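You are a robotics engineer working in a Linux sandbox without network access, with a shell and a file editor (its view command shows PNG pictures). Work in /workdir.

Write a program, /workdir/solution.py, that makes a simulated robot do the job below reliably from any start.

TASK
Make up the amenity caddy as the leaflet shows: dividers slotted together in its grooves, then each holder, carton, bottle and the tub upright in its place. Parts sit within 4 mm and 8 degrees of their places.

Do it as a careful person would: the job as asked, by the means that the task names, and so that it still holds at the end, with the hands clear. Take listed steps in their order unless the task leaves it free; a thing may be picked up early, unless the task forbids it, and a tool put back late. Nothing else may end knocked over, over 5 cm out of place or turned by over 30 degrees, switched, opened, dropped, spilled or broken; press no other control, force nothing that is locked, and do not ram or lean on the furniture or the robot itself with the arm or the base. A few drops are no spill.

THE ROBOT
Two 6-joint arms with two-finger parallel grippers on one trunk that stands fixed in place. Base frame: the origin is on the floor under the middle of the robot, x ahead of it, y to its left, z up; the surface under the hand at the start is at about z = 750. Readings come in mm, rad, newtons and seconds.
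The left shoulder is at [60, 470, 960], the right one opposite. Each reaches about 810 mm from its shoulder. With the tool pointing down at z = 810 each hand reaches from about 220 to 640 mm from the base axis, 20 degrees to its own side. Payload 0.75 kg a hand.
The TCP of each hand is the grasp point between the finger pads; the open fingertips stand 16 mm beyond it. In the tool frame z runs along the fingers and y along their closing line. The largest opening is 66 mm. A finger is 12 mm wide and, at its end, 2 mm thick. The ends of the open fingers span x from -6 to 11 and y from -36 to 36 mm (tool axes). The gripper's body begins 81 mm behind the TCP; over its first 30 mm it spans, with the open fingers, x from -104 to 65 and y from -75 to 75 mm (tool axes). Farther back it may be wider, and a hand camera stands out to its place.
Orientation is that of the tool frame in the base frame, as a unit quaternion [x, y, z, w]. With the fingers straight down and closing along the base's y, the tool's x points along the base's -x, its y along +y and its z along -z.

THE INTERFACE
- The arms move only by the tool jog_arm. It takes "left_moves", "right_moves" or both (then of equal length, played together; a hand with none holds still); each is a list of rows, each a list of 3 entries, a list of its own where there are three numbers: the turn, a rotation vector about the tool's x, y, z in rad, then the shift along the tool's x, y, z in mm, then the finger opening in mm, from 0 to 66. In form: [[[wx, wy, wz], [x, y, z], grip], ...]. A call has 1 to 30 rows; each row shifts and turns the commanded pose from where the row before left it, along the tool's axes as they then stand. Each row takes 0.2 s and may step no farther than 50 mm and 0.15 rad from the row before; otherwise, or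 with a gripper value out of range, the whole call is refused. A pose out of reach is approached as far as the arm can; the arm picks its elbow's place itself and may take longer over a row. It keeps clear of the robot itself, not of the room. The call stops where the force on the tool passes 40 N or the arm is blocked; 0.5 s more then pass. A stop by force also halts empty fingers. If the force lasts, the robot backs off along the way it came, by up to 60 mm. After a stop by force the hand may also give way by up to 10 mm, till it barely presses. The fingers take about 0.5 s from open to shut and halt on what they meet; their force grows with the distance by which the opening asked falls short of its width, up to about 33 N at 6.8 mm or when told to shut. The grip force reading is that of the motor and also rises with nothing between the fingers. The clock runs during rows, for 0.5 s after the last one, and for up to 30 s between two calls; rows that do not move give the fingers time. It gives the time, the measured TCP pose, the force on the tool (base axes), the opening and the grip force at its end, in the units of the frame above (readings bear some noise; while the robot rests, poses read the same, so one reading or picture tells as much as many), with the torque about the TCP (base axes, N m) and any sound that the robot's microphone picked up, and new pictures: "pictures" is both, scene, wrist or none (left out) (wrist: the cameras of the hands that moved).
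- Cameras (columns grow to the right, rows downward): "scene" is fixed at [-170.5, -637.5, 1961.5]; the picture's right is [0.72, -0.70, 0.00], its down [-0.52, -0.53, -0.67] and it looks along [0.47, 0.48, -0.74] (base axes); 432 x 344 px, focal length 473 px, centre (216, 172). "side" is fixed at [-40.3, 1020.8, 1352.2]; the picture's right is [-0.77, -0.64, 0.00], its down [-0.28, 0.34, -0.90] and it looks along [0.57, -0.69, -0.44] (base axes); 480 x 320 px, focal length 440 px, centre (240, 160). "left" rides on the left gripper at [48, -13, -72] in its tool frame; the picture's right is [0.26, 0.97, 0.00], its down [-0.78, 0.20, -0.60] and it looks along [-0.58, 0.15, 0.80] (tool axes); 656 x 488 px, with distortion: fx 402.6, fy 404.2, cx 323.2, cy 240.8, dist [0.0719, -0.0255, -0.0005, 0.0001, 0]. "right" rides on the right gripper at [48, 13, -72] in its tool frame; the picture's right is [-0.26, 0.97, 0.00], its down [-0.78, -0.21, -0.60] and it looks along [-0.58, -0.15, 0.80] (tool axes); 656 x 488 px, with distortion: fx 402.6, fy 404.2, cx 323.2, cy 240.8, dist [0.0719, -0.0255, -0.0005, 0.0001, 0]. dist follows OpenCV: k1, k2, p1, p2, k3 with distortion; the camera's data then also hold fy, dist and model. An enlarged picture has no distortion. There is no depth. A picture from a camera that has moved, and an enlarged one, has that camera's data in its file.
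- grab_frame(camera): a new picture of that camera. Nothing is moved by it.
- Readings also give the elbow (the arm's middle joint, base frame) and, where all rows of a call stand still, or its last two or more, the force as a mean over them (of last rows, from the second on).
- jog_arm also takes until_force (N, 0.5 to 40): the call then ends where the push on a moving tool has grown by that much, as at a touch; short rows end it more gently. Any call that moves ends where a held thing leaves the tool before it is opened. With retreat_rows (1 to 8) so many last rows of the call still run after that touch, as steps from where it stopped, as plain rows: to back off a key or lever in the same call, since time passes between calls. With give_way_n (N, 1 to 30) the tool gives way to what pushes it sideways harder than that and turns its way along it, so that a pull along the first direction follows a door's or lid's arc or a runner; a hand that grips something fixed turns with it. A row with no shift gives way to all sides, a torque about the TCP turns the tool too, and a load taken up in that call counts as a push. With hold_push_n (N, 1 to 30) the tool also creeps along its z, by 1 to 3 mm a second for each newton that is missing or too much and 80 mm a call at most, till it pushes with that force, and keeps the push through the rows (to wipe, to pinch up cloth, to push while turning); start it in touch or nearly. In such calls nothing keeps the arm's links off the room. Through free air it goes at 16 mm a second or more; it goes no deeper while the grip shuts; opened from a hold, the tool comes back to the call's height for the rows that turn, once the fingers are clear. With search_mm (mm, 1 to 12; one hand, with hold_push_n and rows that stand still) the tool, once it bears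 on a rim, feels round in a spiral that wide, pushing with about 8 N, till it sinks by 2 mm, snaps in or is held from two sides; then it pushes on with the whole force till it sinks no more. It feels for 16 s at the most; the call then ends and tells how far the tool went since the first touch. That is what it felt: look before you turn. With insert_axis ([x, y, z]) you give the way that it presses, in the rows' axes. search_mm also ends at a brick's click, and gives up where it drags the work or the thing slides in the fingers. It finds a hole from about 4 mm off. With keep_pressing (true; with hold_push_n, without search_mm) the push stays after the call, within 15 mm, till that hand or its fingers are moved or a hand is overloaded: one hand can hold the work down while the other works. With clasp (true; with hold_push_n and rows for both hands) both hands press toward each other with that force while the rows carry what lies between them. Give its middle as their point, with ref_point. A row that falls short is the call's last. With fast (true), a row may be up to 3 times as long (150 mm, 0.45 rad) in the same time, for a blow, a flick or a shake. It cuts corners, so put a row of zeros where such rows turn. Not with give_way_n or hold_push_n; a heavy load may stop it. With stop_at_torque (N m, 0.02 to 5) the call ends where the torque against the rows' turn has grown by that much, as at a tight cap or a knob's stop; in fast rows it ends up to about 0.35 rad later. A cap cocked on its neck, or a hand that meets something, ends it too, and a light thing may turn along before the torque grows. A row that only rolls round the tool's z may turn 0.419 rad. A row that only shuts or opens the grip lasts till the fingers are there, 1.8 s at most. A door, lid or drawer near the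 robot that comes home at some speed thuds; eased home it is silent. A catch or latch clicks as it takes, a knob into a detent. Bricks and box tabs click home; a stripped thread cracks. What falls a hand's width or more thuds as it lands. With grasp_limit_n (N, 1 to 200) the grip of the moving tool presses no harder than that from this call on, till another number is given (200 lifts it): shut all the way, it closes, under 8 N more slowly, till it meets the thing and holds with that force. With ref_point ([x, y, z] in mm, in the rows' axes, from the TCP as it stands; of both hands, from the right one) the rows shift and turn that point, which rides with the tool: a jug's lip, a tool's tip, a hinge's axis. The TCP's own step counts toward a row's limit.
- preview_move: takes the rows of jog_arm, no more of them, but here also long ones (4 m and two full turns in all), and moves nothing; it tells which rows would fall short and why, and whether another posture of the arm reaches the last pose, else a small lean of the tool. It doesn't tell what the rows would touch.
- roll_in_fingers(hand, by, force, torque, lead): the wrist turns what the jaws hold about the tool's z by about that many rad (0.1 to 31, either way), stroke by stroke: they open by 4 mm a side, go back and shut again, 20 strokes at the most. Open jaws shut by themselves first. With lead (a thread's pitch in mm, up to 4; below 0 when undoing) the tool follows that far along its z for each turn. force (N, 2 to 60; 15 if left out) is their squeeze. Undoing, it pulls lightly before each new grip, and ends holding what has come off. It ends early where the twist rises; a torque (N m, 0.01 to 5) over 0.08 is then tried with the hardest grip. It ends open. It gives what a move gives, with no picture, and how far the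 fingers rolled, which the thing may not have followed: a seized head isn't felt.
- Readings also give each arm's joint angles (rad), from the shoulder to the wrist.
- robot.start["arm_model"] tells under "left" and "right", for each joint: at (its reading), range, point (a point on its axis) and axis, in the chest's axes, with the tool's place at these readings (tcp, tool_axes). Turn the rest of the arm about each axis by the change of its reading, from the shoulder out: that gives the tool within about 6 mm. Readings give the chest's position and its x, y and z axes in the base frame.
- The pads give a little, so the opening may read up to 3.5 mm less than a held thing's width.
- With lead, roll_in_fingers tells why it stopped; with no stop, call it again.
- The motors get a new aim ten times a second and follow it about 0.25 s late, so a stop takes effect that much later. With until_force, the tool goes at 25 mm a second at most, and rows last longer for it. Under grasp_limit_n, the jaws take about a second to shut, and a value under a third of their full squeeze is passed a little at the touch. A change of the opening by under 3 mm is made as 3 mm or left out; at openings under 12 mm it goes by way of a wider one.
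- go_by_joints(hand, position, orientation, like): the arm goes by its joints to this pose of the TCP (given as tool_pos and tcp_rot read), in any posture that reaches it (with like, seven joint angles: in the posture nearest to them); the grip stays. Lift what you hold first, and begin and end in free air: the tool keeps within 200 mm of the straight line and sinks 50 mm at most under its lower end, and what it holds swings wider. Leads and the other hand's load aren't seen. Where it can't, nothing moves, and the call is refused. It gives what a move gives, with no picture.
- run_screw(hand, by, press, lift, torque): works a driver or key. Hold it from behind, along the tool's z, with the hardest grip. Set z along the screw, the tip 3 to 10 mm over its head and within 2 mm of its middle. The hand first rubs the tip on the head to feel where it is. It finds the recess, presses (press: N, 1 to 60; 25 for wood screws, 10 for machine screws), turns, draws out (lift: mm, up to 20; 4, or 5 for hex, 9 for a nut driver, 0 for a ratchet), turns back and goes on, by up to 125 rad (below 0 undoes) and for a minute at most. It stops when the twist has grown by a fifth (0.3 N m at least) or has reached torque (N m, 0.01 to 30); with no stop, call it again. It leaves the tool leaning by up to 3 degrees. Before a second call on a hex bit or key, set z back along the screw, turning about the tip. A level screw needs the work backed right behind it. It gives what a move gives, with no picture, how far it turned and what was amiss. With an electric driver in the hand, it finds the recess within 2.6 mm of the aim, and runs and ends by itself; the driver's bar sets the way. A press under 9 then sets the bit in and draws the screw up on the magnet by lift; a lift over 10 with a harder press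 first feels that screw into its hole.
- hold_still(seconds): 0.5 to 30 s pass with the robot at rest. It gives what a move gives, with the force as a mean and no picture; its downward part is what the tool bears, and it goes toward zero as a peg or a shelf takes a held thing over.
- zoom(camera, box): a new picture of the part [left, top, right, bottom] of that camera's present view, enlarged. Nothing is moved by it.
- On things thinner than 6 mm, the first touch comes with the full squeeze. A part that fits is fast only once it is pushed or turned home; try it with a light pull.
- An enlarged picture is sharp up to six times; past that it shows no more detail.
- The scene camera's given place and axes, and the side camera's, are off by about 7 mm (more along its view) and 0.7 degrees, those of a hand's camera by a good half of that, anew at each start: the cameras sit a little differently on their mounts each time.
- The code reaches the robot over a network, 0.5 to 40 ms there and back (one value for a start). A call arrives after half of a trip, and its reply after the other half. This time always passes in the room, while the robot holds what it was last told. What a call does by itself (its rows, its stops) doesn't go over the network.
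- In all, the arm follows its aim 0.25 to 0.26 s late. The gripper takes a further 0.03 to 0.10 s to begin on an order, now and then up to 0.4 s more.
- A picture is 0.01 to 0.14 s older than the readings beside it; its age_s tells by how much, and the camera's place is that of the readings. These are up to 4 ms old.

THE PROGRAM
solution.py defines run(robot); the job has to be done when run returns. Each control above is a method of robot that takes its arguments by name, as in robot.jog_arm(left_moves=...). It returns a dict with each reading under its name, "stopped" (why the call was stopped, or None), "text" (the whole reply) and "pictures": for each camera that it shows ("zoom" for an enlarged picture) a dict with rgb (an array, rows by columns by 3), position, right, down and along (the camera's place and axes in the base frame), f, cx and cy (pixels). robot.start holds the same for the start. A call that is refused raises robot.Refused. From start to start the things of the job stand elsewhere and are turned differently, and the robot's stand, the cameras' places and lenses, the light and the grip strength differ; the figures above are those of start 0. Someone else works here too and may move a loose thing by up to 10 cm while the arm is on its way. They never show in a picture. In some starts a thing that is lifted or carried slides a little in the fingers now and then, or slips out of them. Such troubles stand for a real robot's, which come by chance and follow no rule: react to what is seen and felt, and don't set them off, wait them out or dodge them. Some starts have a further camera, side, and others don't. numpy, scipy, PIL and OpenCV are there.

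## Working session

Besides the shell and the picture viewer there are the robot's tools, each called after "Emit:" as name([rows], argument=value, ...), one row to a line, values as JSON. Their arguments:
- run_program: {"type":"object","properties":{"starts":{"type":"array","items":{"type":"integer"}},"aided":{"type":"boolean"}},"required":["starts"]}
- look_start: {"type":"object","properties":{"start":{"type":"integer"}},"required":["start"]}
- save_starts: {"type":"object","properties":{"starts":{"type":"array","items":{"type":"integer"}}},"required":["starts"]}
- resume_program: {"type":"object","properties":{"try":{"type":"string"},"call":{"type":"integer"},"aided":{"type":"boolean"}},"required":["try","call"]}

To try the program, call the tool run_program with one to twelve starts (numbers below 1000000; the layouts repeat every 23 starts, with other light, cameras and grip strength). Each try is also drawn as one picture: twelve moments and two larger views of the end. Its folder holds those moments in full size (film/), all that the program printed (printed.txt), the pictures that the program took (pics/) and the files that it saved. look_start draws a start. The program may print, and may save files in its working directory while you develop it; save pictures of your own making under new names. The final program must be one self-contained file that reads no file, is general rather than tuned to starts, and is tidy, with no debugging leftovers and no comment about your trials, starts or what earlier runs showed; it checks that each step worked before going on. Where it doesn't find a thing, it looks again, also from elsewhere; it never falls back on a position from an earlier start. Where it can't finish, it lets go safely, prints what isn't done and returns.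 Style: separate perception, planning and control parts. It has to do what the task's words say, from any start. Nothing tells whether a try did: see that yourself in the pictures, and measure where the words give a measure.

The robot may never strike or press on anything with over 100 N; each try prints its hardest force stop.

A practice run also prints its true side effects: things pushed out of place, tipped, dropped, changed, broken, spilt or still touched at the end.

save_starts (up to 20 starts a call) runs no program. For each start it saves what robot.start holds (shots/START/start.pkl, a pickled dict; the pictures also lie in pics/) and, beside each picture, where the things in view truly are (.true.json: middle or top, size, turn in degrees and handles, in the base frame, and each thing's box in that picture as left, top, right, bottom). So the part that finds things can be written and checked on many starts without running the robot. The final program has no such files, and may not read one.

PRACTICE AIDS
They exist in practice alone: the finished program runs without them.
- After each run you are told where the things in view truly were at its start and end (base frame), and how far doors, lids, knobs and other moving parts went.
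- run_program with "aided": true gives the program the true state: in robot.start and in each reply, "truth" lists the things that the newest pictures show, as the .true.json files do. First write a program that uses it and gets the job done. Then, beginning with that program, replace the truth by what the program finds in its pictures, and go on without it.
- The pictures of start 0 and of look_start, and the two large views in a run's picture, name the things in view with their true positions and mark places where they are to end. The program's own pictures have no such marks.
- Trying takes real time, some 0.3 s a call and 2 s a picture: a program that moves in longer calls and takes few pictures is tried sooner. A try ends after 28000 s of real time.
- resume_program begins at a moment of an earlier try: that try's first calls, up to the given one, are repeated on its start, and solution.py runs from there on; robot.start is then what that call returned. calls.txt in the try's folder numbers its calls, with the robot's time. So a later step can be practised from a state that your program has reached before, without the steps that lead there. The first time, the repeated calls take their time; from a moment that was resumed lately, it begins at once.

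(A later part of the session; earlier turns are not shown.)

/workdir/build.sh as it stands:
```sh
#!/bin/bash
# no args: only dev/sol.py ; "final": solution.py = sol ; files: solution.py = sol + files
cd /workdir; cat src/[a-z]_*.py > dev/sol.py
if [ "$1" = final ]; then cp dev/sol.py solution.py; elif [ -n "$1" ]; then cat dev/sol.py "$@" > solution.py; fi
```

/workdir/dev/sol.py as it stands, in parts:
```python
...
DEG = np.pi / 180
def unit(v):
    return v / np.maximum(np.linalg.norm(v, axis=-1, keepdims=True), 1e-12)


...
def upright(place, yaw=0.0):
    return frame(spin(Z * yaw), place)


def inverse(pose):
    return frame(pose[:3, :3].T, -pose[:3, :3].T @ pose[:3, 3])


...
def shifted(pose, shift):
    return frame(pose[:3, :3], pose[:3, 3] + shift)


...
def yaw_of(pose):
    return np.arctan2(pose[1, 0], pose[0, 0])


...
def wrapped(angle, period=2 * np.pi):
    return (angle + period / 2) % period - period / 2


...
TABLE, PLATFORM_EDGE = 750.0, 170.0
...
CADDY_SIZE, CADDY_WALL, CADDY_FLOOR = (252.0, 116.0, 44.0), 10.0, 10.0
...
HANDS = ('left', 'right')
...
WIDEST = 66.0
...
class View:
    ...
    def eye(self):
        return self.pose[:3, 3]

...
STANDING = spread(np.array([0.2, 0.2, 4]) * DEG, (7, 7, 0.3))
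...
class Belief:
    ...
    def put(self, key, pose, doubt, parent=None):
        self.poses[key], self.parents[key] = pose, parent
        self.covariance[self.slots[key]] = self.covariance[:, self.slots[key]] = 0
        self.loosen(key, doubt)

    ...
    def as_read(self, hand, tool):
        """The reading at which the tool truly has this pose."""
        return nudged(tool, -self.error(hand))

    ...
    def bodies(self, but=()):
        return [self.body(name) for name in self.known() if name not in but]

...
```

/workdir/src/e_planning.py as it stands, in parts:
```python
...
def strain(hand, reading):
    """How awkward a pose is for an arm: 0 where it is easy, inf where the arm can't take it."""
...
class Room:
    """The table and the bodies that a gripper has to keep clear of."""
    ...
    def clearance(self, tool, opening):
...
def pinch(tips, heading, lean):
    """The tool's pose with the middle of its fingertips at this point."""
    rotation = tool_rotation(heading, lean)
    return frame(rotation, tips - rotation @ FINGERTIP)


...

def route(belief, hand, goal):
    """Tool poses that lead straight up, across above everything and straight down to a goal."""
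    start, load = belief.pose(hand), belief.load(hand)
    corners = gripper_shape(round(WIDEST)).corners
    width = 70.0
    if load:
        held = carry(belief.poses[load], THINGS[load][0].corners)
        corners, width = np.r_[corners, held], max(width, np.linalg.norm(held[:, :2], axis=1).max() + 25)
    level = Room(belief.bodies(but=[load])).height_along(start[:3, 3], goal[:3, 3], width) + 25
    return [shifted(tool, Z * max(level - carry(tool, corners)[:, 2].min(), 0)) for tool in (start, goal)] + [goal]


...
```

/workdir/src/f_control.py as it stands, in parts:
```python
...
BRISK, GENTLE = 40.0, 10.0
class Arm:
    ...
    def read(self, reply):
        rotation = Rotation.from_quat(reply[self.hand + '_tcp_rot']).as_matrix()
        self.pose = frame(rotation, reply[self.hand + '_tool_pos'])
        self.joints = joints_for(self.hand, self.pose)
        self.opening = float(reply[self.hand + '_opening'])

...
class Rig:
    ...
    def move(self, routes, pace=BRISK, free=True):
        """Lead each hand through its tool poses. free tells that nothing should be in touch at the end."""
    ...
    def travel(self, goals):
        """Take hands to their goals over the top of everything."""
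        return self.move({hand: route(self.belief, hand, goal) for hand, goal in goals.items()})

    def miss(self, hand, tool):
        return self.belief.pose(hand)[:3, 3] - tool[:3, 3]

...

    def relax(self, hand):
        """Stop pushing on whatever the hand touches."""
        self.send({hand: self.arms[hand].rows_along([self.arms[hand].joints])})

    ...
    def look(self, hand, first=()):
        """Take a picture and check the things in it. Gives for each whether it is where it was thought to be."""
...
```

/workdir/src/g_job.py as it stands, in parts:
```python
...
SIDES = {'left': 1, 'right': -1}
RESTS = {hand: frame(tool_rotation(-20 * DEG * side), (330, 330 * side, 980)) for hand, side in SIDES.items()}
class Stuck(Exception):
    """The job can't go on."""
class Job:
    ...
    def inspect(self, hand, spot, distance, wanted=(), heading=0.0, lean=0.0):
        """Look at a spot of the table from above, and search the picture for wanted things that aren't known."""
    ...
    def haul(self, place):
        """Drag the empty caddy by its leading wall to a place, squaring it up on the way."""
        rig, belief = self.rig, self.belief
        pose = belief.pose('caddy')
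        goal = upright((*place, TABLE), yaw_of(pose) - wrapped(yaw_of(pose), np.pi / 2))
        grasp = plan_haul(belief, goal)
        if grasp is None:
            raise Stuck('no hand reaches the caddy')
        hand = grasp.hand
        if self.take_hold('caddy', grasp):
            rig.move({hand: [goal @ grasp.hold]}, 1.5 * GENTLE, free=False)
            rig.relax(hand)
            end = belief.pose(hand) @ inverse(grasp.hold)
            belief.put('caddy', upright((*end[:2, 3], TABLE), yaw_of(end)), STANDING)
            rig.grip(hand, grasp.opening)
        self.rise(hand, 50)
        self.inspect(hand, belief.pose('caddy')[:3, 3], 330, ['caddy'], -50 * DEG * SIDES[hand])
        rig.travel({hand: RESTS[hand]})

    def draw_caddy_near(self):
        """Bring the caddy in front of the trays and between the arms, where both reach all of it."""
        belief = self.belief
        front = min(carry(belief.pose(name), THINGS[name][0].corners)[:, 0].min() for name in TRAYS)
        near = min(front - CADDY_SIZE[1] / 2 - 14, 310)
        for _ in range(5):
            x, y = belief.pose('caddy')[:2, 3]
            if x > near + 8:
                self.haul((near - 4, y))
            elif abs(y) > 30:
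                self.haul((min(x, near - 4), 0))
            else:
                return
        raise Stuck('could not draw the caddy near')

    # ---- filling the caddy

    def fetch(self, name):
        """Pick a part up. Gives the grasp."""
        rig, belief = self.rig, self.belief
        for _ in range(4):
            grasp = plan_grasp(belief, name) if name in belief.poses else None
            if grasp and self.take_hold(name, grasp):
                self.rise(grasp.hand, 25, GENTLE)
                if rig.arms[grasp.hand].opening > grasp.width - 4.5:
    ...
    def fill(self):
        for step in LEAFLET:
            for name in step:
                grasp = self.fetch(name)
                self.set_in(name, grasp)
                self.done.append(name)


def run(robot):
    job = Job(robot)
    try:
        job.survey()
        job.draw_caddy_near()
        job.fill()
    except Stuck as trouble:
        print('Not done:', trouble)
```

View /workdir/tmp/a.jpg

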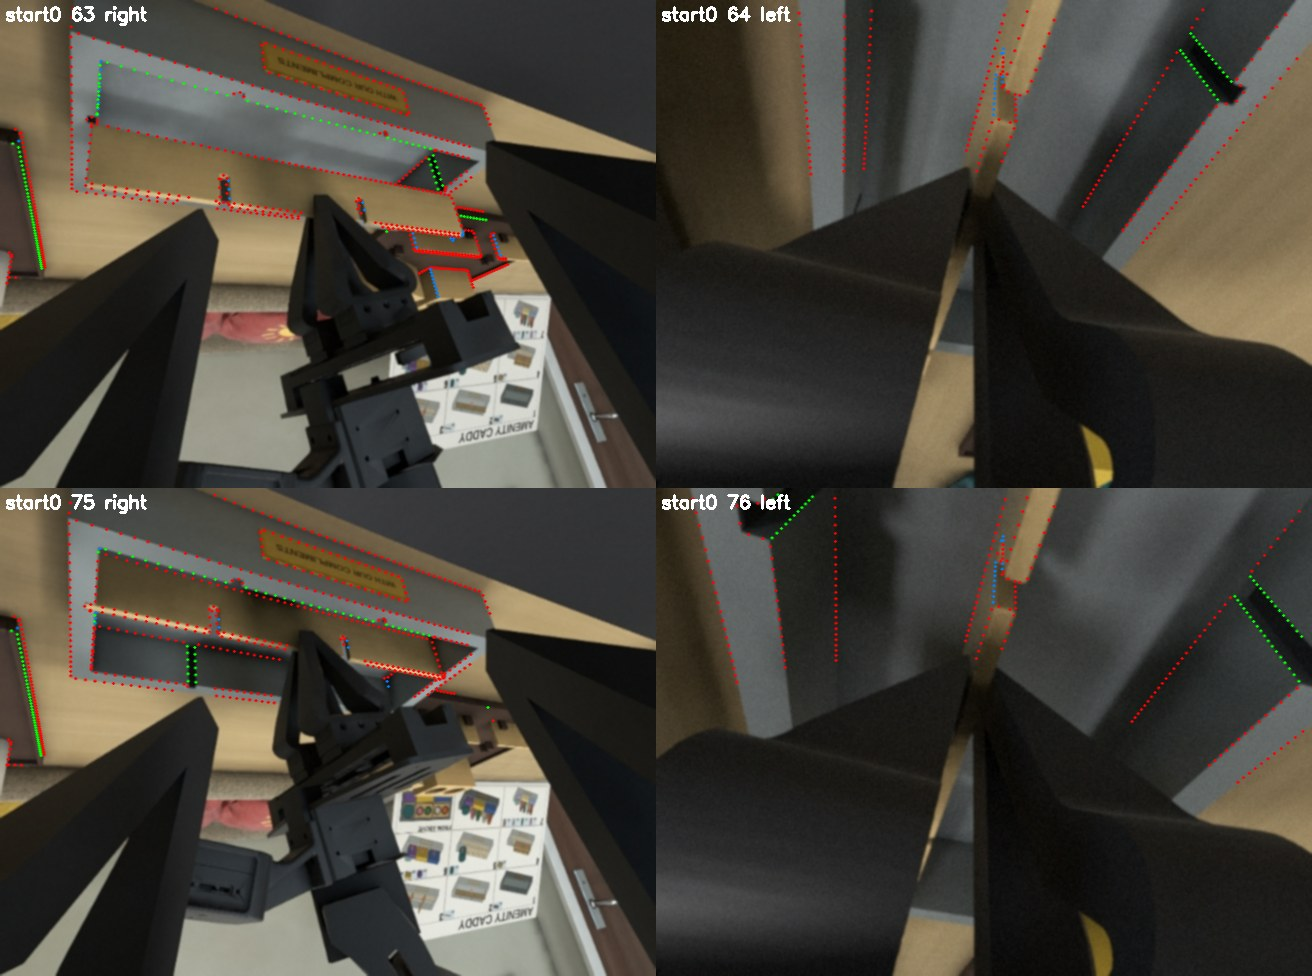

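```bash
cd /workdir; python3 - <<'E'
p='/workdir/src/e_planning.py'; s=open(p).read()
s=s.replace('''def route(belief''','''def plan_shove(belief, goal):
    """A hand, and its tool's pose in the caddy's frame with the open fingertips just short of the trailing wall."""
    pose, room = belief.pose('caddy'), Room(belief.bodies(but=['caddy']))
    way = (goal[:3, 3] - pose[:3, 3]) @ pose[:3, :3]
    axis = np.abs(way[:2]).argmax()
    ahead = np.eye(3)[axis] * np.sign(way[axis])
    best, best_cost = None, np.inf
    for hand, lean in itertools.product(HANDS, np.array([12, 20, 30, 40]) * DEG):
        reach = 5 + 20 * np.tan(max(21 * DEG - lean, 0))
        hold = pinch(Z * (CADDY_SIZE[2] - 20) - ahead * (CADDY_SIZE[axis] / 2 + reach), np.arctan2(ahead[1], ahead[0]), lean)
        tools = [shifted(pose @ hold, pose[:3, :3] @ ahead * -12), goal @ hold]
        cost = ((lean - 20 * DEG) / 0.3) ** 2 + max(strain(hand, belief.as_read(hand, shifted(tool, Z * z)))
                                                    for tool in tools for z in (0, 50))
        if cost < best_cost and min(room.clearance(tool, WIDEST) for tool in (tools[0], pose @ hold)) > 4:
            best, best_cost = (hand, hold), cost
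    return best


def route(belief''')
open(p,'w').write(s)
p='/workdir/src/g_job.py'; s=open(p).read()
s=s.replace("""            rig.move({hand: [goal @ grasp.hold]}, 1.5 * GENTLE, free=False)
            rig.relax(hand)
""","""            rig.drag(hand, goal @ grasp.hold)
""")
s=s.replace('''    # ---- filling the caddy
''','''    def shove(self, goal):
        """Slide the full caddy toward a goal with the open fingertips, by a hand's width at most."""
        rig, belief = self.rig, self.belief
        way = goal[:3, 3] - belief.pose('caddy')[:3, 3]
        goal = shifted(goal, -unit(way) * max(np.linalg.norm(way) - 130, 0))
        plan = plan_shove(belief, goal)
        if plan is None:
            raise Stuck('no hand can push the caddy back')
        hand, hold = plan

        def ready():
            return shifted(belief.pose('caddy') @ hold, -12 * unit(way))

        if np.linalg.norm(rig.miss(hand, ready())) > 30:
            rig.travel({who: RESTS[who] for who in HANDS if np.linalg.norm(rig.miss(who, RESTS[who])) > 30})
            rig.arms[hand].grip = WIDEST
            rig.travel({hand: shifted(ready(), 50 * Z)})
            if not rig.look(hand, ['caddy'])['caddy']:
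                self.inspect(hand, belief.pose('caddy')[:3, 3], 380, ['caddy'], -40 * DEG * SIDES[hand])
                return
        rig.move({hand: [ready()]}, 1.5 * GENTLE)
        rig.drag(hand, goal @ hold)
        end = belief.pose(hand) @ inverse(hold)
        belief.put('caddy', upright((*end[:2, 3], TABLE), yaw_of(end)), STANDING)
        rig.move({hand: [ready()]}, GENTLE)
        rig.look(hand, ['caddy'])

    def return_caddy(self, home):
        """Push the caddy sideways into its lane between the trays, then back to where it stood."""
        for _ in range(10):
            pose = self.belief.pose('caddy')
            x, y = pose[:2, 3]
            square = yaw_of(pose) - wrapped(yaw_of(pose), np.pi / 2)
            if np.linalg.norm(pose[:2, 3] - home[:2]) < 28:
                return
            aside = abs(y - home[1]) > 20 and x < 340
            self.shove(upright((x if aside else home[0] - 12, home[1], TABLE), square))
        raise Stuck('could not push the caddy back')

    # ---- filling the caddy
''')
s=s.replace("""        job.draw_caddy_near()
        job.fill()
""","""        home = job.belief.pose('caddy')[:3, 3]
        job.draw_caddy_near()
        job.fill()
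        job.return_caddy(home)
        job.rig.travel(RESTS)
""")
s=s.replace("self.haul((near - 4, y))","self.haul((near - 2, y))").replace("self.haul((min(x, near - 4), 0))","self.haul((min(x, near - 2), 0))")
open(p,'w').write(s)
p='/workdir/src/f_control.py'; s=open(p).read()
s=s.replace('''    def relax(self''','''    def drag(self, hand, tool):
        """Move something heavy along the table, making up for how far the soft arm lags."""
        self.move({hand: [tool]}, 1.5 * GENTLE, free=False)
        lag = self.miss(hand, tool) * (1, 1, 0)
        self.move({hand: [shifted(tool, -unit(lag) * min(np.linalg.norm(lag), 15))]}, GENTLE, free=False)
        self.relax(hand)

    def relax(self''')
s=s.replace("""        return self.move({hand: route(self.belief, hand, goal) for hand, goal in goals.items()})""","""        return not goals or self.move({hand: route(self.belief, hand, goal) for hand, goal in goals.items()})""")
open(p,'w').write(s)
E
cat > dev/sum.py <<'E'
# per-part summary of logs: sum.py RUN
import sys,glob,re
for f in sorted(glob.glob(f'/workdir/runs/{sys.argv[1]}_*/log.txt'),key=lambda f:int(re.findall(r'start(\d+)',f)[0])):
    L=open(f).read().split('\n'); out=[]; cur=None
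    for l in L:
        m=re.match(r'\[(\d+) (\d+)s\] (.*)',l)
        if not m: continue
        c,t,x=m.groups()
        if x.startswith('## fetch'): cur=dict(n=''.join(w[:2] for w in x.split()[2:]) if len(x.split())>3 else x.split()[2][:5],c=c,t=int(t),hold=0,press=0,e=0,flag=''); out.append(cur)
        elif x.startswith('## return_caddy'): cur=dict(n='ret',c=c,t=int(t),hold=0,press=0,e=0,flag=''); out.append(cur)
        elif cur:
            if x.startswith('## take_hold'): cur['hold']+=1
            if x.endswith(' C') and cur['e']: cur['press']+=1
            if x.startswith('## enter'): cur['e']=1
            if x.startswith(('STOPPED','TEXT')): cur['flag']+=x[0]
    print(f.split('/')[-2][4:],' '.join(f"{p['n']}@{p['c']}:{'h%d'%p['hold'] if p['hold']>1 else ''}c{p['press']}{p['flag'][:3]}" for p in out),t+'s')
E
./build.sh dev/log.py
```

```text
(no output)
```

Emit:
run_program(starts=[0,3,19,9])

```text
start 0: the program ran to its end; ended at 620 s after 483 calls; force stops 0; side effects: none; picture: runs/013_start0/film.png
truly, at the start (base frame, mm): amenity caddy middle [527.0, -12.0, 772.0], turned -96.0 degrees; long divider middle [462.0, 290.0, 772.0], turned -90.0 degrees; short divider middle [402.0, 358.0, 772.0], turned -90.0 degrees; short divider middle [402.0, 222.0, 772.0], turned -90.0 degrees; bottle holder middle [542.0, 350.0, 779.0], turned -90.0 degrees; bottle holder middle [526.0, 237.0, 779.0], turned 66.0 degrees; orange shampoo bottle middle [557.0, -324.0, 802.0], turned -89.0 degrees; white conditioner bottle middle [554.0, -208.0, 802.0], turned -89.0 degrees; green shower gel bottle middle [559.0, -382.0, 802.0], turned -89.0 degrees; pink lotion bottle middle [556.0, -266.0, 802.0], turned -89.0 degrees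; blue dental kit carton middle [420.0, -353.0, 789.0], turned -89.0 degrees; yellow shower cap carton middle [417.0, -243.0, 789.0], turned -89.0 degrees; purple soap carton middle [485.0, -237.0, 786.0], turned -89.0 degrees; teal cotton pad tub middle [492.0, -323.0, 792.0], turned 68.0 degrees; toiletries tray middle [487.0, -296.0, 755.0], turned -89.0 degrees; fittings tray middle [480.0, 290.0, 759.0], turned -90.0 degrees
truly, at the end (base frame, mm): amenity caddy middle [285.0, -20.0, 772.0], turned -88.0 degrees; long divider middle [275.0, -21.0, 777.0], turned -88.0 degrees; short divider middle [283.0, 10.0, 794.0], turned 1.0 degrees; short divider middle [287.0, -79.0, 777.0], turned 2.0 degrees; bottle holder middle [305.0, -35.0, 784.0], turned -88.0 degrees; bottle holder middle [304.0, 56.0, 784.0], turned -87.0 degrees; orange shampoo bottle middle [303.0, 75.0, 813.0], turned -25.0 degrees; white conditioner bottle middle [305.0, 37.0, 813.0], turned 3.0 degrees; green shower gel bottle middle [305.0, -16.0, 813.0], turned -43.0 degrees; pink lotion bottle middle [307.0, -54.0, 813.0], turned -42.0 degrees; blue dental kit carton middle [251.0, 50.0, 800.0], turned 10.0 degrees; yellow shower cap carton middle [257.0, -33.0, 794.0], turned -88.0 degrees; purple soap carton middle [259.0, -110.0, 791.0], turned -89.0 degrees; teal cotton pad tub middle [309.0, -107.0, 797.0], turned 113.0 degrees; toiletries tray middle [487.0, -296.0, 755.0], turned -89.0 degrees; fittings tray middle [479.0, 290.0, 759.0], turned -90.0 degrees
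Not done: no hand can push the caddy back
calls 483 pics 145 sim 620s real 1106s cpu 44s

start 3: the program ran to its end; ended at 442 s after 321 calls; force stops 0; side effects: am carton1 broken; picture: runs/013_start3/film.png
truly, at the start (base frame, mm): amenity caddy middle [526.0, -13.0, 772.0], turned 90.0 degrees; long divider middle [467.0, 291.0, 772.0], turned -89.0 degrees; short divider middle [405.0, 358.0, 772.0], turned -89.0 degrees; short divider middle [408.0, 222.0, 772.0], turned -89.0 degrees; bottle holder middle [531.0, 350.0, 779.0], turned -98.0 degrees; bottle holder middle [547.0, 232.0, 779.0], turned -89.0 degrees; orange shampoo bottle middle [550.0, -324.0, 802.0], turned -90.0 degrees; white conditioner bottle middle [550.0, -208.0, 802.0], turned -90.0 degrees; green shower gel bottle middle [550.0, -382.0, 802.0], turned -90.0 degrees; pink lotion bottle middle [550.0, -266.0, 802.0], turned -90.0 degrees; blue dental kit carton middle [412.0, -350.0, 789.0], turned -90.0 degrees; yellow shower cap carton middle [412.0, -240.0, 789.0], turned -90.0 degrees; purple soap carton middle [472.0, -227.0, 786.0], turned -138.0 degrees; teal cotton pad tub middle [480.0, -350.0, 792.0], turned -90.0 degrees; toiletries tray middle [480.0, -295.0, 755.0], turned -90.0 degrees; fittings tray middle [484.0, 291.0, 759.0], turned -89.0 degrees
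truly, at the end (base frame, mm): amenity caddy middle [272.0, -13.0, 772.0], turned 91.0 degrees; long divider middle [282.0, -13.0, 777.0], turned 92.0 degrees; short divider middle [273.0, -44.0, 777.0], turned -178.0 degrees; short divider middle [273.0, 45.0, 794.0], turned -180.0 degrees; bottle holder middle [253.0, -2.0, 784.0], turned -88.0 degrees; bottle holder middle [254.0, -89.0, 784.0], turned -88.0 degrees; orange shampoo bottle middle [550.0, -324.0, 802.0], turned -90.0 degrees; white conditioner bottle middle [550.0, -208.0, 802.0], turned -90.0 degrees; green shower gel bottle middle [550.0, -382.0, 802.0], turned -90.0 degrees; pink lotion bottle middle [550.0, -266.0, 802.0], turned -90.0 degrees; blue dental kit carton middle [412.0, -350.0, 789.0], turned -90.0 degrees; yellow shower cap carton middle [412.0, -240.0, 789.0], turned -90.0 degrees; purple soap carton middle [299.0, 77.0, 791.0], turned 91.0 degrees; teal cotton pad tub middle [250.0, 74.0, 797.0], turned 0.0 degrees; fittings tray middle [484.0, 291.0, 759.0], turned -89.0 degrees; toiletries tray middle [480.0, -295.0, 755.0], turned -90.0 degrees
Not done: could not pick up the shower cap
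calls 321 pics 93 sim 442s real 750s cpu 27s

start 19: the program ran to its end; ended at 37 s after 15 calls; force stops 0; side effects: none; picture: runs/013_start19/film.png
truly, at the start (base frame, mm): amenity caddy middle [558.0, 147.0, 772.0], turned -97.0 degrees; long divider middle [512.0, 440.0, 772.0], turned -90.0 degrees; short divider middle [452.0, 508.0, 772.0], turned -90.0 degrees; short divider middle [452.0, 372.0, 772.0], turned -90.0 degrees; bottle holder middle [579.0, 487.0, 779.0], turned 132.0 degrees; bottle holder middle [563.0, 347.0, 779.0], turned -93.0 degrees; orange shampoo bottle middle [600.0, -174.0, 802.0], turned -90.0 degrees; white conditioner bottle middle [600.0, -58.0, 802.0], turned -90.0 degrees; green shower gel bottle middle [600.0, -232.0, 802.0], turned -90.0 degrees; pink lotion bottle middle [539.0, -138.0, 802.0], turned 8.0 degrees; blue dental kit carton middle [462.0, -200.0, 789.0], turned -90.0 degrees; yellow shower cap carton middle [462.0, -90.0, 789.0], turned -90.0 degrees; purple soap carton middle [527.0, -55.0, 786.0], turned 50.0 degrees; teal cotton pad tub middle [530.0, -200.0, 792.0], turned -90.0 degrees; toiletries tray middle [530.0, -145.0, 755.0], turned -90.0 degrees; fittings tray middle [530.0, 440.0, 759.0], turned -90.0 degrees
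truly, at the end (base frame, mm): amenity caddy middle [558.0, 147.0, 772.0], turned -97.0 degrees; long divider middle [512.0, 440.0, 772.0], turned -90.0 degrees; short divider middle [452.0, 508.0, 772.0], turned -90.0 degrees; short divider middle [452.0, 372.0, 772.0], turned -90.0 degrees; bottle holder middle [579.0, 487.0, 779.0], turned 132.0 degrees; bottle holder middle [563.0, 347.0, 779.0], turned -93.0 degrees; orange shampoo bottle middle [600.0, -174.0, 802.0], turned -90.0 degrees; white conditioner bottle middle [600.0, -58.0, 802.0], turned -90.0 degrees; green shower gel bottle middle [600.0, -232.0, 802.0], turned -90.0 degrees; pink lotion bottle middle [539.0, -138.0, 802.0], turned 8.0 degrees; blue dental kit carton middle [462.0, -200.0, 789.0], turned -90.0 degrees; yellow shower cap carton middle [462.0, -90.0, 789.0], turned -90.0 degrees; purple soap carton middle [527.0, -55.0, 786.0], turned 50.0 degrees; teal cotton pad tub middle [530.0, -200.0, 792.0], turned -90.0 degrees; fittings tray middle [530.0, 440.0, 759.0], turned -90.0 degrees; folded teal t-shirt middle [555.0, -448.0, 781.0], turned -89.0 degrees
Not done: did not find first holder, second holder, conditioner
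calls 15 pics 6 sim 37s real 62s cpu 11s

start 9: the program ran to its end; ended at 649 s after 515 calls; force stops 0; side effects: none; picture: runs/013_start9/film.png
truly, at the start (base frame, mm): amenity caddy middle [496.0, -64.0, 772.0], turned -96.0 degrees; long divider middle [463.0, 240.0, 772.0], turned -91.0 degrees; short divider middle [403.0, 308.0, 772.0], turned -91.0 degrees; short divider middle [402.0, 172.0, 772.0], turned -91.0 degrees; bottle holder middle [543.0, 299.0, 779.0], turned -91.0 degrees; bottle holder middle [528.0, 149.0, 779.0], turned 96.0 degrees; orange shampoo bottle middle [555.0, -368.0, 802.0], turned -89.0 degrees; white conditioner bottle middle [553.0, -252.0, 802.0], turned -89.0 degrees; green shower gel bottle middle [555.0, -426.0, 802.0], turned -89.0 degrees; pink lotion bottle middle [554.0, -310.0, 802.0], turned -89.0 degrees; blue dental kit carton middle [417.0, -396.0, 789.0], turned -89.0 degrees; yellow shower cap carton middle [415.0, -286.0, 789.0], turned -89.0 degrees; purple soap carton middle [497.0, -290.0, 786.0], turned -59.0 degrees; teal cotton pad tub middle [485.0, -395.0, 792.0], turned -89.0 degrees; toiletries tray middle [484.0, -340.0, 755.0], turned -89.0 degrees; fittings tray middle [481.0, 239.0, 759.0], turned -91.0 degrees
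truly, at the end (base frame, mm): amenity caddy middle [280.0, -59.0, 772.0], turned -91.0 degrees; long divider middle [270.0, -59.0, 777.0], turned -91.0 degrees; short divider middle [280.0, -29.0, 777.0], turned -1.0 degrees; short divider middle [279.0, -117.0, 777.0], turned -1.0 degrees; bottle holder middle [302.0, 14.0, 784.0], turned -91.0 degrees; bottle holder middle [301.0, -73.0, 784.0], turned 89.0 degrees; orange shampoo bottle middle [303.0, 33.0, 813.0], turned 16.0 degrees; white conditioner bottle middle [303.0, -5.0, 813.0], turned -16.0 degrees; green shower gel bottle middle [302.0, -52.0, 813.0], turned -30.0 degrees; pink lotion bottle middle [301.0, -93.0, 813.0], turned -47.0 degrees; blue dental kit carton middle [253.0, 16.0, 794.0], turned -91.0 degrees; yellow shower cap carton middle [250.0, -75.0, 812.0], turned -91.0 degrees; purple soap carton middle [250.0, -148.0, 791.0], turned -90.0 degrees; teal cotton pad tub middle [301.0, -145.0, 797.0], turned -45.0 degrees; fittings tray middle [477.0, 240.0, 759.0], turned -90.0 degrees; toiletries tray middle [484.0, -340.0, 755.0], turned -89.0 degrees
Not done: no hand can push the caddy back
calls 515 pics 152 sim 649s real 1152s cpu 41s
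```

```bash
cd /workdir; python3 dev/sum.py 013
```

```text
start0 lodi@32:c9 fishdi@70:c9 seshdi@106:c7 fiho@150:c3 seho@181:c3 tub@213:c3 soap@245:c3 shca@273:c4 deki@302:c4 shamp@339:c6 condi@381:c6 shge@421:c4 lotio@452:c4 ret@483:c0 620s
start3 lodi@30:c4 fishdi@63:c3 seshdi@93:c9 fiho@130:c5 seho@174:c3 tub@206:c3 soap@236:c9 shca@274:h4c0T 442s
start9 lodi@51:c4 fishdi@83:c9 seshdi@140:c6 fiho@184:c4 seho@217:c3 tub@248:c4 soap@279:c3 shca@307:c9 deki@343:c3 shamp@373:c4 condi@402:h2c4 shge@435:c4 lotio@468:c5 ret@506:c0 649s
start19  37s
```

```bash
cd /workdir; cat > dev/seg.sh <<'E'
#!/bin/bash
# seg.sh run from to
awk -v a=$2 -v b=$3 '{c=substr($1,2)+0; if(c>=a&&c<=b) print}' /workdir/runs/$1/log.txt | sed -E 's/ [a-z]+\?[0-9\/]*//g; s/ [0-9]+s\]/]/; s/  +/ /g; s/\[ /[/g' | cut -c1-${4:-170}
E
chmod +x dev/seg.sh; dev/seg.sh 013_start0 83 106; echo; dev/seg.sh 013_start3 105 130
```

```text
[83] look r caddy+86/360 fishdi+93/64~3 fitr+98/54 lodi+95/186 seshdi+75/74 fiho+83/81
[84] look l caddy+68/230~3 fishdi+82/62~4 fitr+84/41~4
[84] rel fishdi [3.4 2.9 69. ] tilt [1.2 -3.1] yaw 0.86 sd [0.61, 0.61, 1.47]
[85] mv l [300.2 13.1 837.6] miss [-1.9 -1.2 0.8] [-0.3 -0. -0.2] F [0.7 -2.2 5.7] 
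[86] look r caddy+87/354 fishdi+91/50~3 fitr+96/67 lodi+94/166 seshdi+75/77 fiho+95/30
[87] look l caddy+66/132 fishdi+79/62~4 lodi+76/195~3
[87] rel fishdi [-3.5 -0.6 43.6] tilt [0. 0.6] yaw -0.08 sd [0.28, 0.24, 0.36]
[87] ## enter left first short divider
[88] mv l [300.9 13.6 831.3] miss [-0.2 -0. 3.5] [-0. -0.3 -0.4] F [-0.8 0.4 8.8] 
[89] mv l [300.9 13.6 831.3] miss [1. -0. 2.8] [-0.4 -0. 0. ] F [-1.9 7.3 7.7] 
[90] mv l [300.9 13.6 831.3] miss [1.7 -0. 1.5] [-0. -0.5 -0.2] F [-4.9 12.1 5.9] 
[91] mv l [300.9 13.6 822.8] miss [0.9 0.6 -3.3] [0.1 -0. -0.2] F [1.9 -2. 3.5] C
[92] mv l [300.9 13.6 805.4] miss [0.1 -0.1 5.7] [-0.2 -0.1 0.3] F [1.2 0.6 20.2] C
[93] mv l [300.9 13.6 797.1] miss [0. -0.5 12.3] [-0.6 -0.2 -0.3] F [-3.1 7.2 22.2] C
[94] mv l [300.9 13.6 795.4] miss [0. -0.4 12.7] [-0.5 -0.2 -0.3] F [-9.7 18.1 21.4] C
[95] mv l [300.9 13.6 794. ] miss [-0.1 -0.6 13.3] [-0.4 -0.2 -0.3] F [-9.3 18.7 22.2] C
[96] mv l [300.9 13.6 793.2] miss [-0.2 -0.7 12.9] [-0.5 -0.2 0. ] F [-10.1 17.7 20.1] C
[97] mv l [300.9 13.6 792. ] miss [-0.2 -0.9 13.2] [-0.5 -0.2 -0.2] F [-10.6 19.4 22.4] C
[98] mv l [300.9 13.6 791.8] miss [-0.3 -1. 10.6] [-0.4 -0.1 0.1] F [-7.6 12.8 18.4] C
[99] mv l [300.9 13.6 791.8] miss [-0.2 -1.3 10.5] [-0.5 -0.2 0.1] F [-4.5 5.5 20.5] C
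[101] look r caddy+81/340 fishdi!16/28 fitr+97/55 lodi+84/168~9 seshdi+75/77
[102] look l caddy!48/46 fishdi!31/52 lodi+73/137~8
[102] rel fishdi [-0.3 -1.5 8.4] tilt [-0.5 -0.2] yaw 0.35 sd [0.54, 0.5, 0.58]
[103] grip l 14 -> 13.8 0.1
[104] mv l [301.1 11.8 848.7] miss [0.6 1.6 -7. ] [0.7 0.2 0.5] F [0.4 1.5 -5.2] 
[105] look r caddy+81/423 fishdi!16/51 fitr+96/68 lodi+87/118 seshdi+78/77 fiho+95/27
[106] look l caddy+61/161 fishdi!53/73
[106] rel fishdi [0. 0. 0.] tilt [0. 0.] yaw 0.00 sd [1.02, 1.02, 1.02]
[106] ## fetch second short divider
[106] ## take_hold second short divider

[105] mv r [323.7 -81.2 904.3] miss [0.2 -0.5 9. ] [1. -0.4 0. ] F [-6.4 -4.7 -0.1] 
[106] mv l [254.6 45.5 855.1] miss [1.9 -0.4 -2. ] [0.5 -0.4 -0. ] F [-2.1 7.4 1.2] 
[107] look r caddy+81/239~4 seshdi+89/90~5 fitr+83/40~2 lodi+97/62
[108] look l caddy+71/36~2 seshdi+71/41~4 lodi+93/82~2 fishdi+98/50
[108] rel seshdi [3.5 3.6 54.8] tilt [-0.6 -5.3] yaw -0.53 sd [0.35, 0.28, 0.95]
[109] mv l [254.6 46.2 832.9] miss [2.1 1.3 -0.4] [-0.1 -0.4 -0. ] F [0.9 -2. 3.7] 
[110] look r caddy+76/205 seshdi+88/77 fitr+74/40 lodi+94/55
[111] look l caddy+65/46 seshdi+73/41~4 lodi+92/94~2 fishdi+98/33
[111] rel seshdi [-3.5 -0.3 37.4] tilt [-0.1 0.1] yaw 0.55 sd [0.3, 0.23, 1.78]
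[111] ## enter left second short divider
[112] mv l [251.7 46.5 831.2] miss [-0.3 0.4 -1.4] [0.1 0.2 0.1] F [-0.2 -0.2 2.8] 
[113] mv l [251.7 46.5 831.2] miss [0.1 -0.4 0.6] [0. -0.1 -0.1] F [1.1 -1.9 -5.5] 
[114] mv l [251.7 46.5 831.2] miss [-0.6 -0.8 0.3] [-0.2 0.2 0.3] F [-1.6 1.9 -1.9] 
[115] mv l [251.7 46.5 822.7] miss [1.2 -0.9 2. ] [0. -0.2 0.1] F [-0.6 -0.4 5.6] C
[116] mv l [251.7 46.5 810.9] miss [2. -1.7 13.1] [-0.3 -0.8 -0. ] F [-5.8 6.3 24. ] C
[117] mv l [251.7 46.5 810.3] miss [1.2 -1.1 10.7] [-0.2 -0.5 0.1] F [-3.7 -1. 7.6] C
[118] mv l [251.7 46.5 807.2] miss [-0.4 -0.2 6.1] [-0.3 -0.2 0.2] F [-2.8 2.2 10.8] C
[119] mv l [251.7 46.5 799.4] miss [-0.2 -0.7 12.4] [-0.6 -0.5 -0.1] F [-7.9 8.6 19.6] C
[120] mv l [251.7 46.5 798. ] miss [-0.2 -0.8 13.3] [-0.6 -0.5 -0.1] F [-10.3 19.2 22. ] C
[121] mv l [251.7 46.5 797.5] miss [-0.2 -0.9 13.4] [-0.5 -0.6 -0. ] F [-9.5 18. 20. ] C
[122] mv l [251.7 46.5 797.1] miss [-0. -1. 13.4] [-0.6 -0.4 0.3] F [-8. 12.9 21.5] C
[123] mv l [251.7 46.5 796.7] miss [0.1 -1.1 13.5] [-0.5 -0.6 0.1] F [-9.9 17.2 23.2] C
[125] look r caddy+77/233 seshdi+91/61~6 fitr+74/40 lodi+94/51
[126] look l caddy+77/26 seshdi+58/41~4 lodi+82/77~5
[126] rel seshdi [-1.1 1.3 23.1] tilt [-0.1 10.5] yaw -0.09 sd [0.35, 0.2, 0.35]
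[127] grip l 16.0 -> 15.8 0.1
[128] mv l [251.7 45.8 856.6] miss [-0.5 1.4 2.3] [-0.2 -0. -0. ] F [-0.4 1.2 -4.8] 
[129] look r caddy+74/309 seshdi!11/51 fitr+80/39 lodi+74/68
[130] look l caddy+65/68 seshdi!52/65 lodi+64/102 fishdi+97/38
[130] rel seshdi [0. 0. 0.] tilt [-0. 0.] yaw 0.00 sd [1.02, 1.02, 1.02]
[130] ## fetch first holder
[130] ## take_hold first holder
```

```bash
cd /workdir; dev/seg.sh 013_start3 274 300 230; echo; dev/seg.sh 013_start9 318 343
```

```text
[274] look r caddy+65/90 soap+97/60
[274] rel soap [1.6 0.7 -0.9] tilt [0.6 0. ] yaw -0.30 sd [0.28, 0.28, 0.19]
[274] ## fetch shower cap
[274] ## take_hold shower cap
[275] mv r [414.5 -240.7 888.9] miss [3. 4.3 8.3] [1.1 -1. 0.2] F [4.2 1.8 0.3] 
[276] look r shca+100/49~7 caddy+79/134~2 fitr+91/219~2 soap+85/23 condi!52/31
[277] mv r [414.7 -240.9 846.9] miss [2.5 4.7 5.9] [1. -0.5 0.5] F [1.4 2.1 3.4] 
[278] look r shca+95/68 caddy+73/41~2 fitr+85/208
[279] mv r [414.7 -240.9 844.9] miss [-0. 1.8 2.1] [0.6 0. 0.1] F [1.1 0.4 3.7] 
[280] mv r [414.7 -240.9 844.9] miss [0.1 1.6 1.4] [0.6 0. 0.1] F [1.8 1.1 2.9] 
[281] mv r [414.7 -240.9 844.9] miss [-0.6 0.4 0.2] [0.1 0. 0. ] F [0.5 -0.6 2.7] 
[282] mv r [414.7 -240.9 823.9] miss [-0.4 1.1 0.2] [0.4 0.1 -0.4] F [1.9 1.9 3.3] C
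[283] mv r [414.7 -240.9 823.9] miss [0.8 -0.1 0.3] [-0. 0. -0.3] F [-2.4 -1.8 1.3] 
[284] TEXT heard: crack
[284] grip r 0 -> 26.9 32.4
[285] grip r 56.0 -> 55.9 0.0
[285] ## inspect right
[286] mv r [255. -202.6 1049.6] miss [-1.1 -1.7 3.9] [0.8 -0.8 -0. ] F [3.6 4.6 4.6] 
[287] look r totr+74/164~11 deki+93/40~7 shca+79/81~2 shamp+97/48 condi+85/58 shge+95/48 lotio+95/48
[287] ## take_hold shower cap
[288] mv r [415.1 -240.7 888.9] miss [1. -0.2 1.1] [0.1 -0.1 -0.4] F [-3.1 -1.9 -1.9] 
[289] look r shca+99/50~23 caddy+76/155~10 fitr+87/240~3 soap+85/28 condi!29/33
[290] mv r [418.7 -234.8 843.3] miss [0.3 2. -0.2] [0.1 0.2 0.3] F [2.8 0.3 3.3] 
[291] look r shca+83/80~4 caddy+69/42~4
[292] mv r [418.4 -235. 841.6] miss [-0. 0.7 1.4] [0.2 -0.3 -0.3] F [2.9 1.4 -4.7] 
[293] mv r [418.4 -235. 824.6] miss [-0.3 -0. 1.7] [0.2 -0.3 -0.3] F [2. 0.7 3.2] C
[294] grip r 0 -> 26.7 32.8
[295] grip r 56.0 -> 55.6 0.1
[295] ## inspect right
[296] mv r [261.7 -203.7 1049.6] miss [-1.7 -0.4 1.7] [0.2 -0.8 -0.2] F [0.3 -0.1 -1.2] 
[297] look r totr+74/161~8 deki+96/36 shca+74/76~6 shamp+97/48 condi+83/58 shge+93/48 lotio+89/48
[297] ## take_hold shower cap
[298] mv r [417.4 -237.9 885.8] miss [-0.5 -0.5 1.6] [0.3 -0.3 -0.1] F [-1.2 -1.5 -1.4] 
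[299] look r shca+79/69~21 caddy+79/161~9 seshdi!3/15 condi!23/24
[300] mv r [417.9 -231.3 840.4] miss [0.7 -0.5 0.3] [0.4 0. -0.4] F [2.2 0.7 3.1] 

[318] mv l [187. 162.8 939.7] miss [0.1 -0.9 2.2] [-0.7 -0.7 -0. ] F [0.8 -1.8 -1.1] 
[319] mv r [247.2 -8.9 929.2] miss [0. -1.7 -4.1] [-0.4 0.2 0.1] F [-3.9 -11.7 -1.3] 
[320] look l caddy+82/229~6 shca+69/72~7 lodi+61/88 fishdi+99/22 seshdi+76/19 fiho+99/96 seho+95/92 tub+78/19 soap+91/24
[321] look r caddy+84/30~3 shca+87/49~7 fitr+97/47~3 seho+97/53~3
[321] rel shca [-9.1 -9.7 94.2] tilt [-3.2 5.6] yaw 1.57 sd [0.76, 0.47, 0.8]
[322] mv r [248. -6.8 870.6] miss [0.4 -1.4 0. ] [-0.2 -0.3 -0.1] F [1.1 2.3 3.4] 
[323] look l caddy+80/238 shca+68/67~5 lodi+89/39 fishdi+92/19 fiho+98/95 seho+97/62 tub+91/15 soap+82/23
[324] look r caddy+77/77 shca+82/49~4 lodi+98/14 fiho+87/39 seho+79/60
[324] rel shca [1.3 1. 37.8] tilt [1.6 -0.3] yaw -0.11 sd [0.61, 0.4, 0.34]
[324] ## enter right shower cap
[325] mv r [248. -6.8 868.2] miss [-0.1 0.5 -1.1] [-0.2 -0.1 0. ] F [-4. -11.2 -0.3] 
[326] mv r [248. -6.8 868.2] miss [0.8 -0.3 0.3] [0. -0. -0.1] F [4.3 13.4 -2.7] 
[327] mv r [248. -6.8 868.2] miss [0.7 0. -0.3] [0. -0. 0.1] F [-4.3 -11.7 -0.5] 
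[328] mv r [248. -6.8 859.7] miss [0.1 0.3 0.3] [-0.4 -0.1 0.3] F [-0.1 0. 2.4] C
[329] mv r [248. -6.8 846. ] miss [1.4 4.3 8.2] [0.9 -0.6 0.2] F [2.4 7.5 11.3] C
[330] mv r [248. -6.8 840.1] miss [1.8 6.6 10.3] [1.5 -0.7 0.2] F [3. 7.5 11.3] C
[331] mv r [248. -6.8 836.2] miss [1.9 7.5 11.6] [2. -0.9 0.3] F [1.7 8.7 11.6] C
[332] mv r [248. -6.8 833.7] miss [1.6 8. 12.8] [2. -0.7 0.3] F [2.5 12.6 11.8] C
[333] mv r [248. -6.8 832.4] miss [2. 8. 12.2] [2. -1. 0.] F [-0.1 4.1 11.1] C
[334] mv r [248. -6.8 830.4] miss [1.6 8.4 13.6] [2. -0.8 0.3] F [-0.5 5.8 10.7] C
[335] mv r [248. -6.8 829.8] miss [1.5 8.9 13.1] [2. -0.9 0.3] F [-1.5 4. 9.9] C
[336] mv r [248. -6.8 828.7] miss [1. 10. 11.6] [2.4 -0.9 0.4] F [3.5 14.5 11.6] C
[338] look l caddy+75/238 shca!25/45 lodi+94/31 fiho+94/95 seho+94/50
[339] look r caddy+77/55 shca!47/45 lodi+86/23 fiho+92/37 seho+77/74
[339] rel shca [-14. 0.2 8.7] tilt [1. 2.6] yaw 0.60 sd [0.63, 0.44, 0.34]
[340] grip r 39.93478551002522 -> 39.5 0.1
[341] mv r [248.4 3.6 885.6] miss [-0.9 -0.4 -2.7] [-0.3 0. 0.3] F [0.4 0.2 -4.9] 
[342] look l caddy+81/242 shca!24/59 lodi+85/35 fishdi!45/19 fiho+98/95 seho+86/74 tub+68/33 soap+80/30
[343] look r caddy+87/143 shca!48/90 fitr+99/66 lodi+55/42 fiho+89/71 seho+71/97
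[343] rel shca [0. 0. 0.] tilt [-0. -0.] yaw 0.00 sd [1.02, 1.02, 1.02]
[343] ## fetch dental kit
[343] ## take_hold dental kit
```

```bash
cd /workdir; OMP_NUM_THREADS=1 python3 dev/rep.py 013_start9 323:150,20,500,280 338r:150,20,500,280 342r:150,20,500,280 343r
```

```text
(no output)
```

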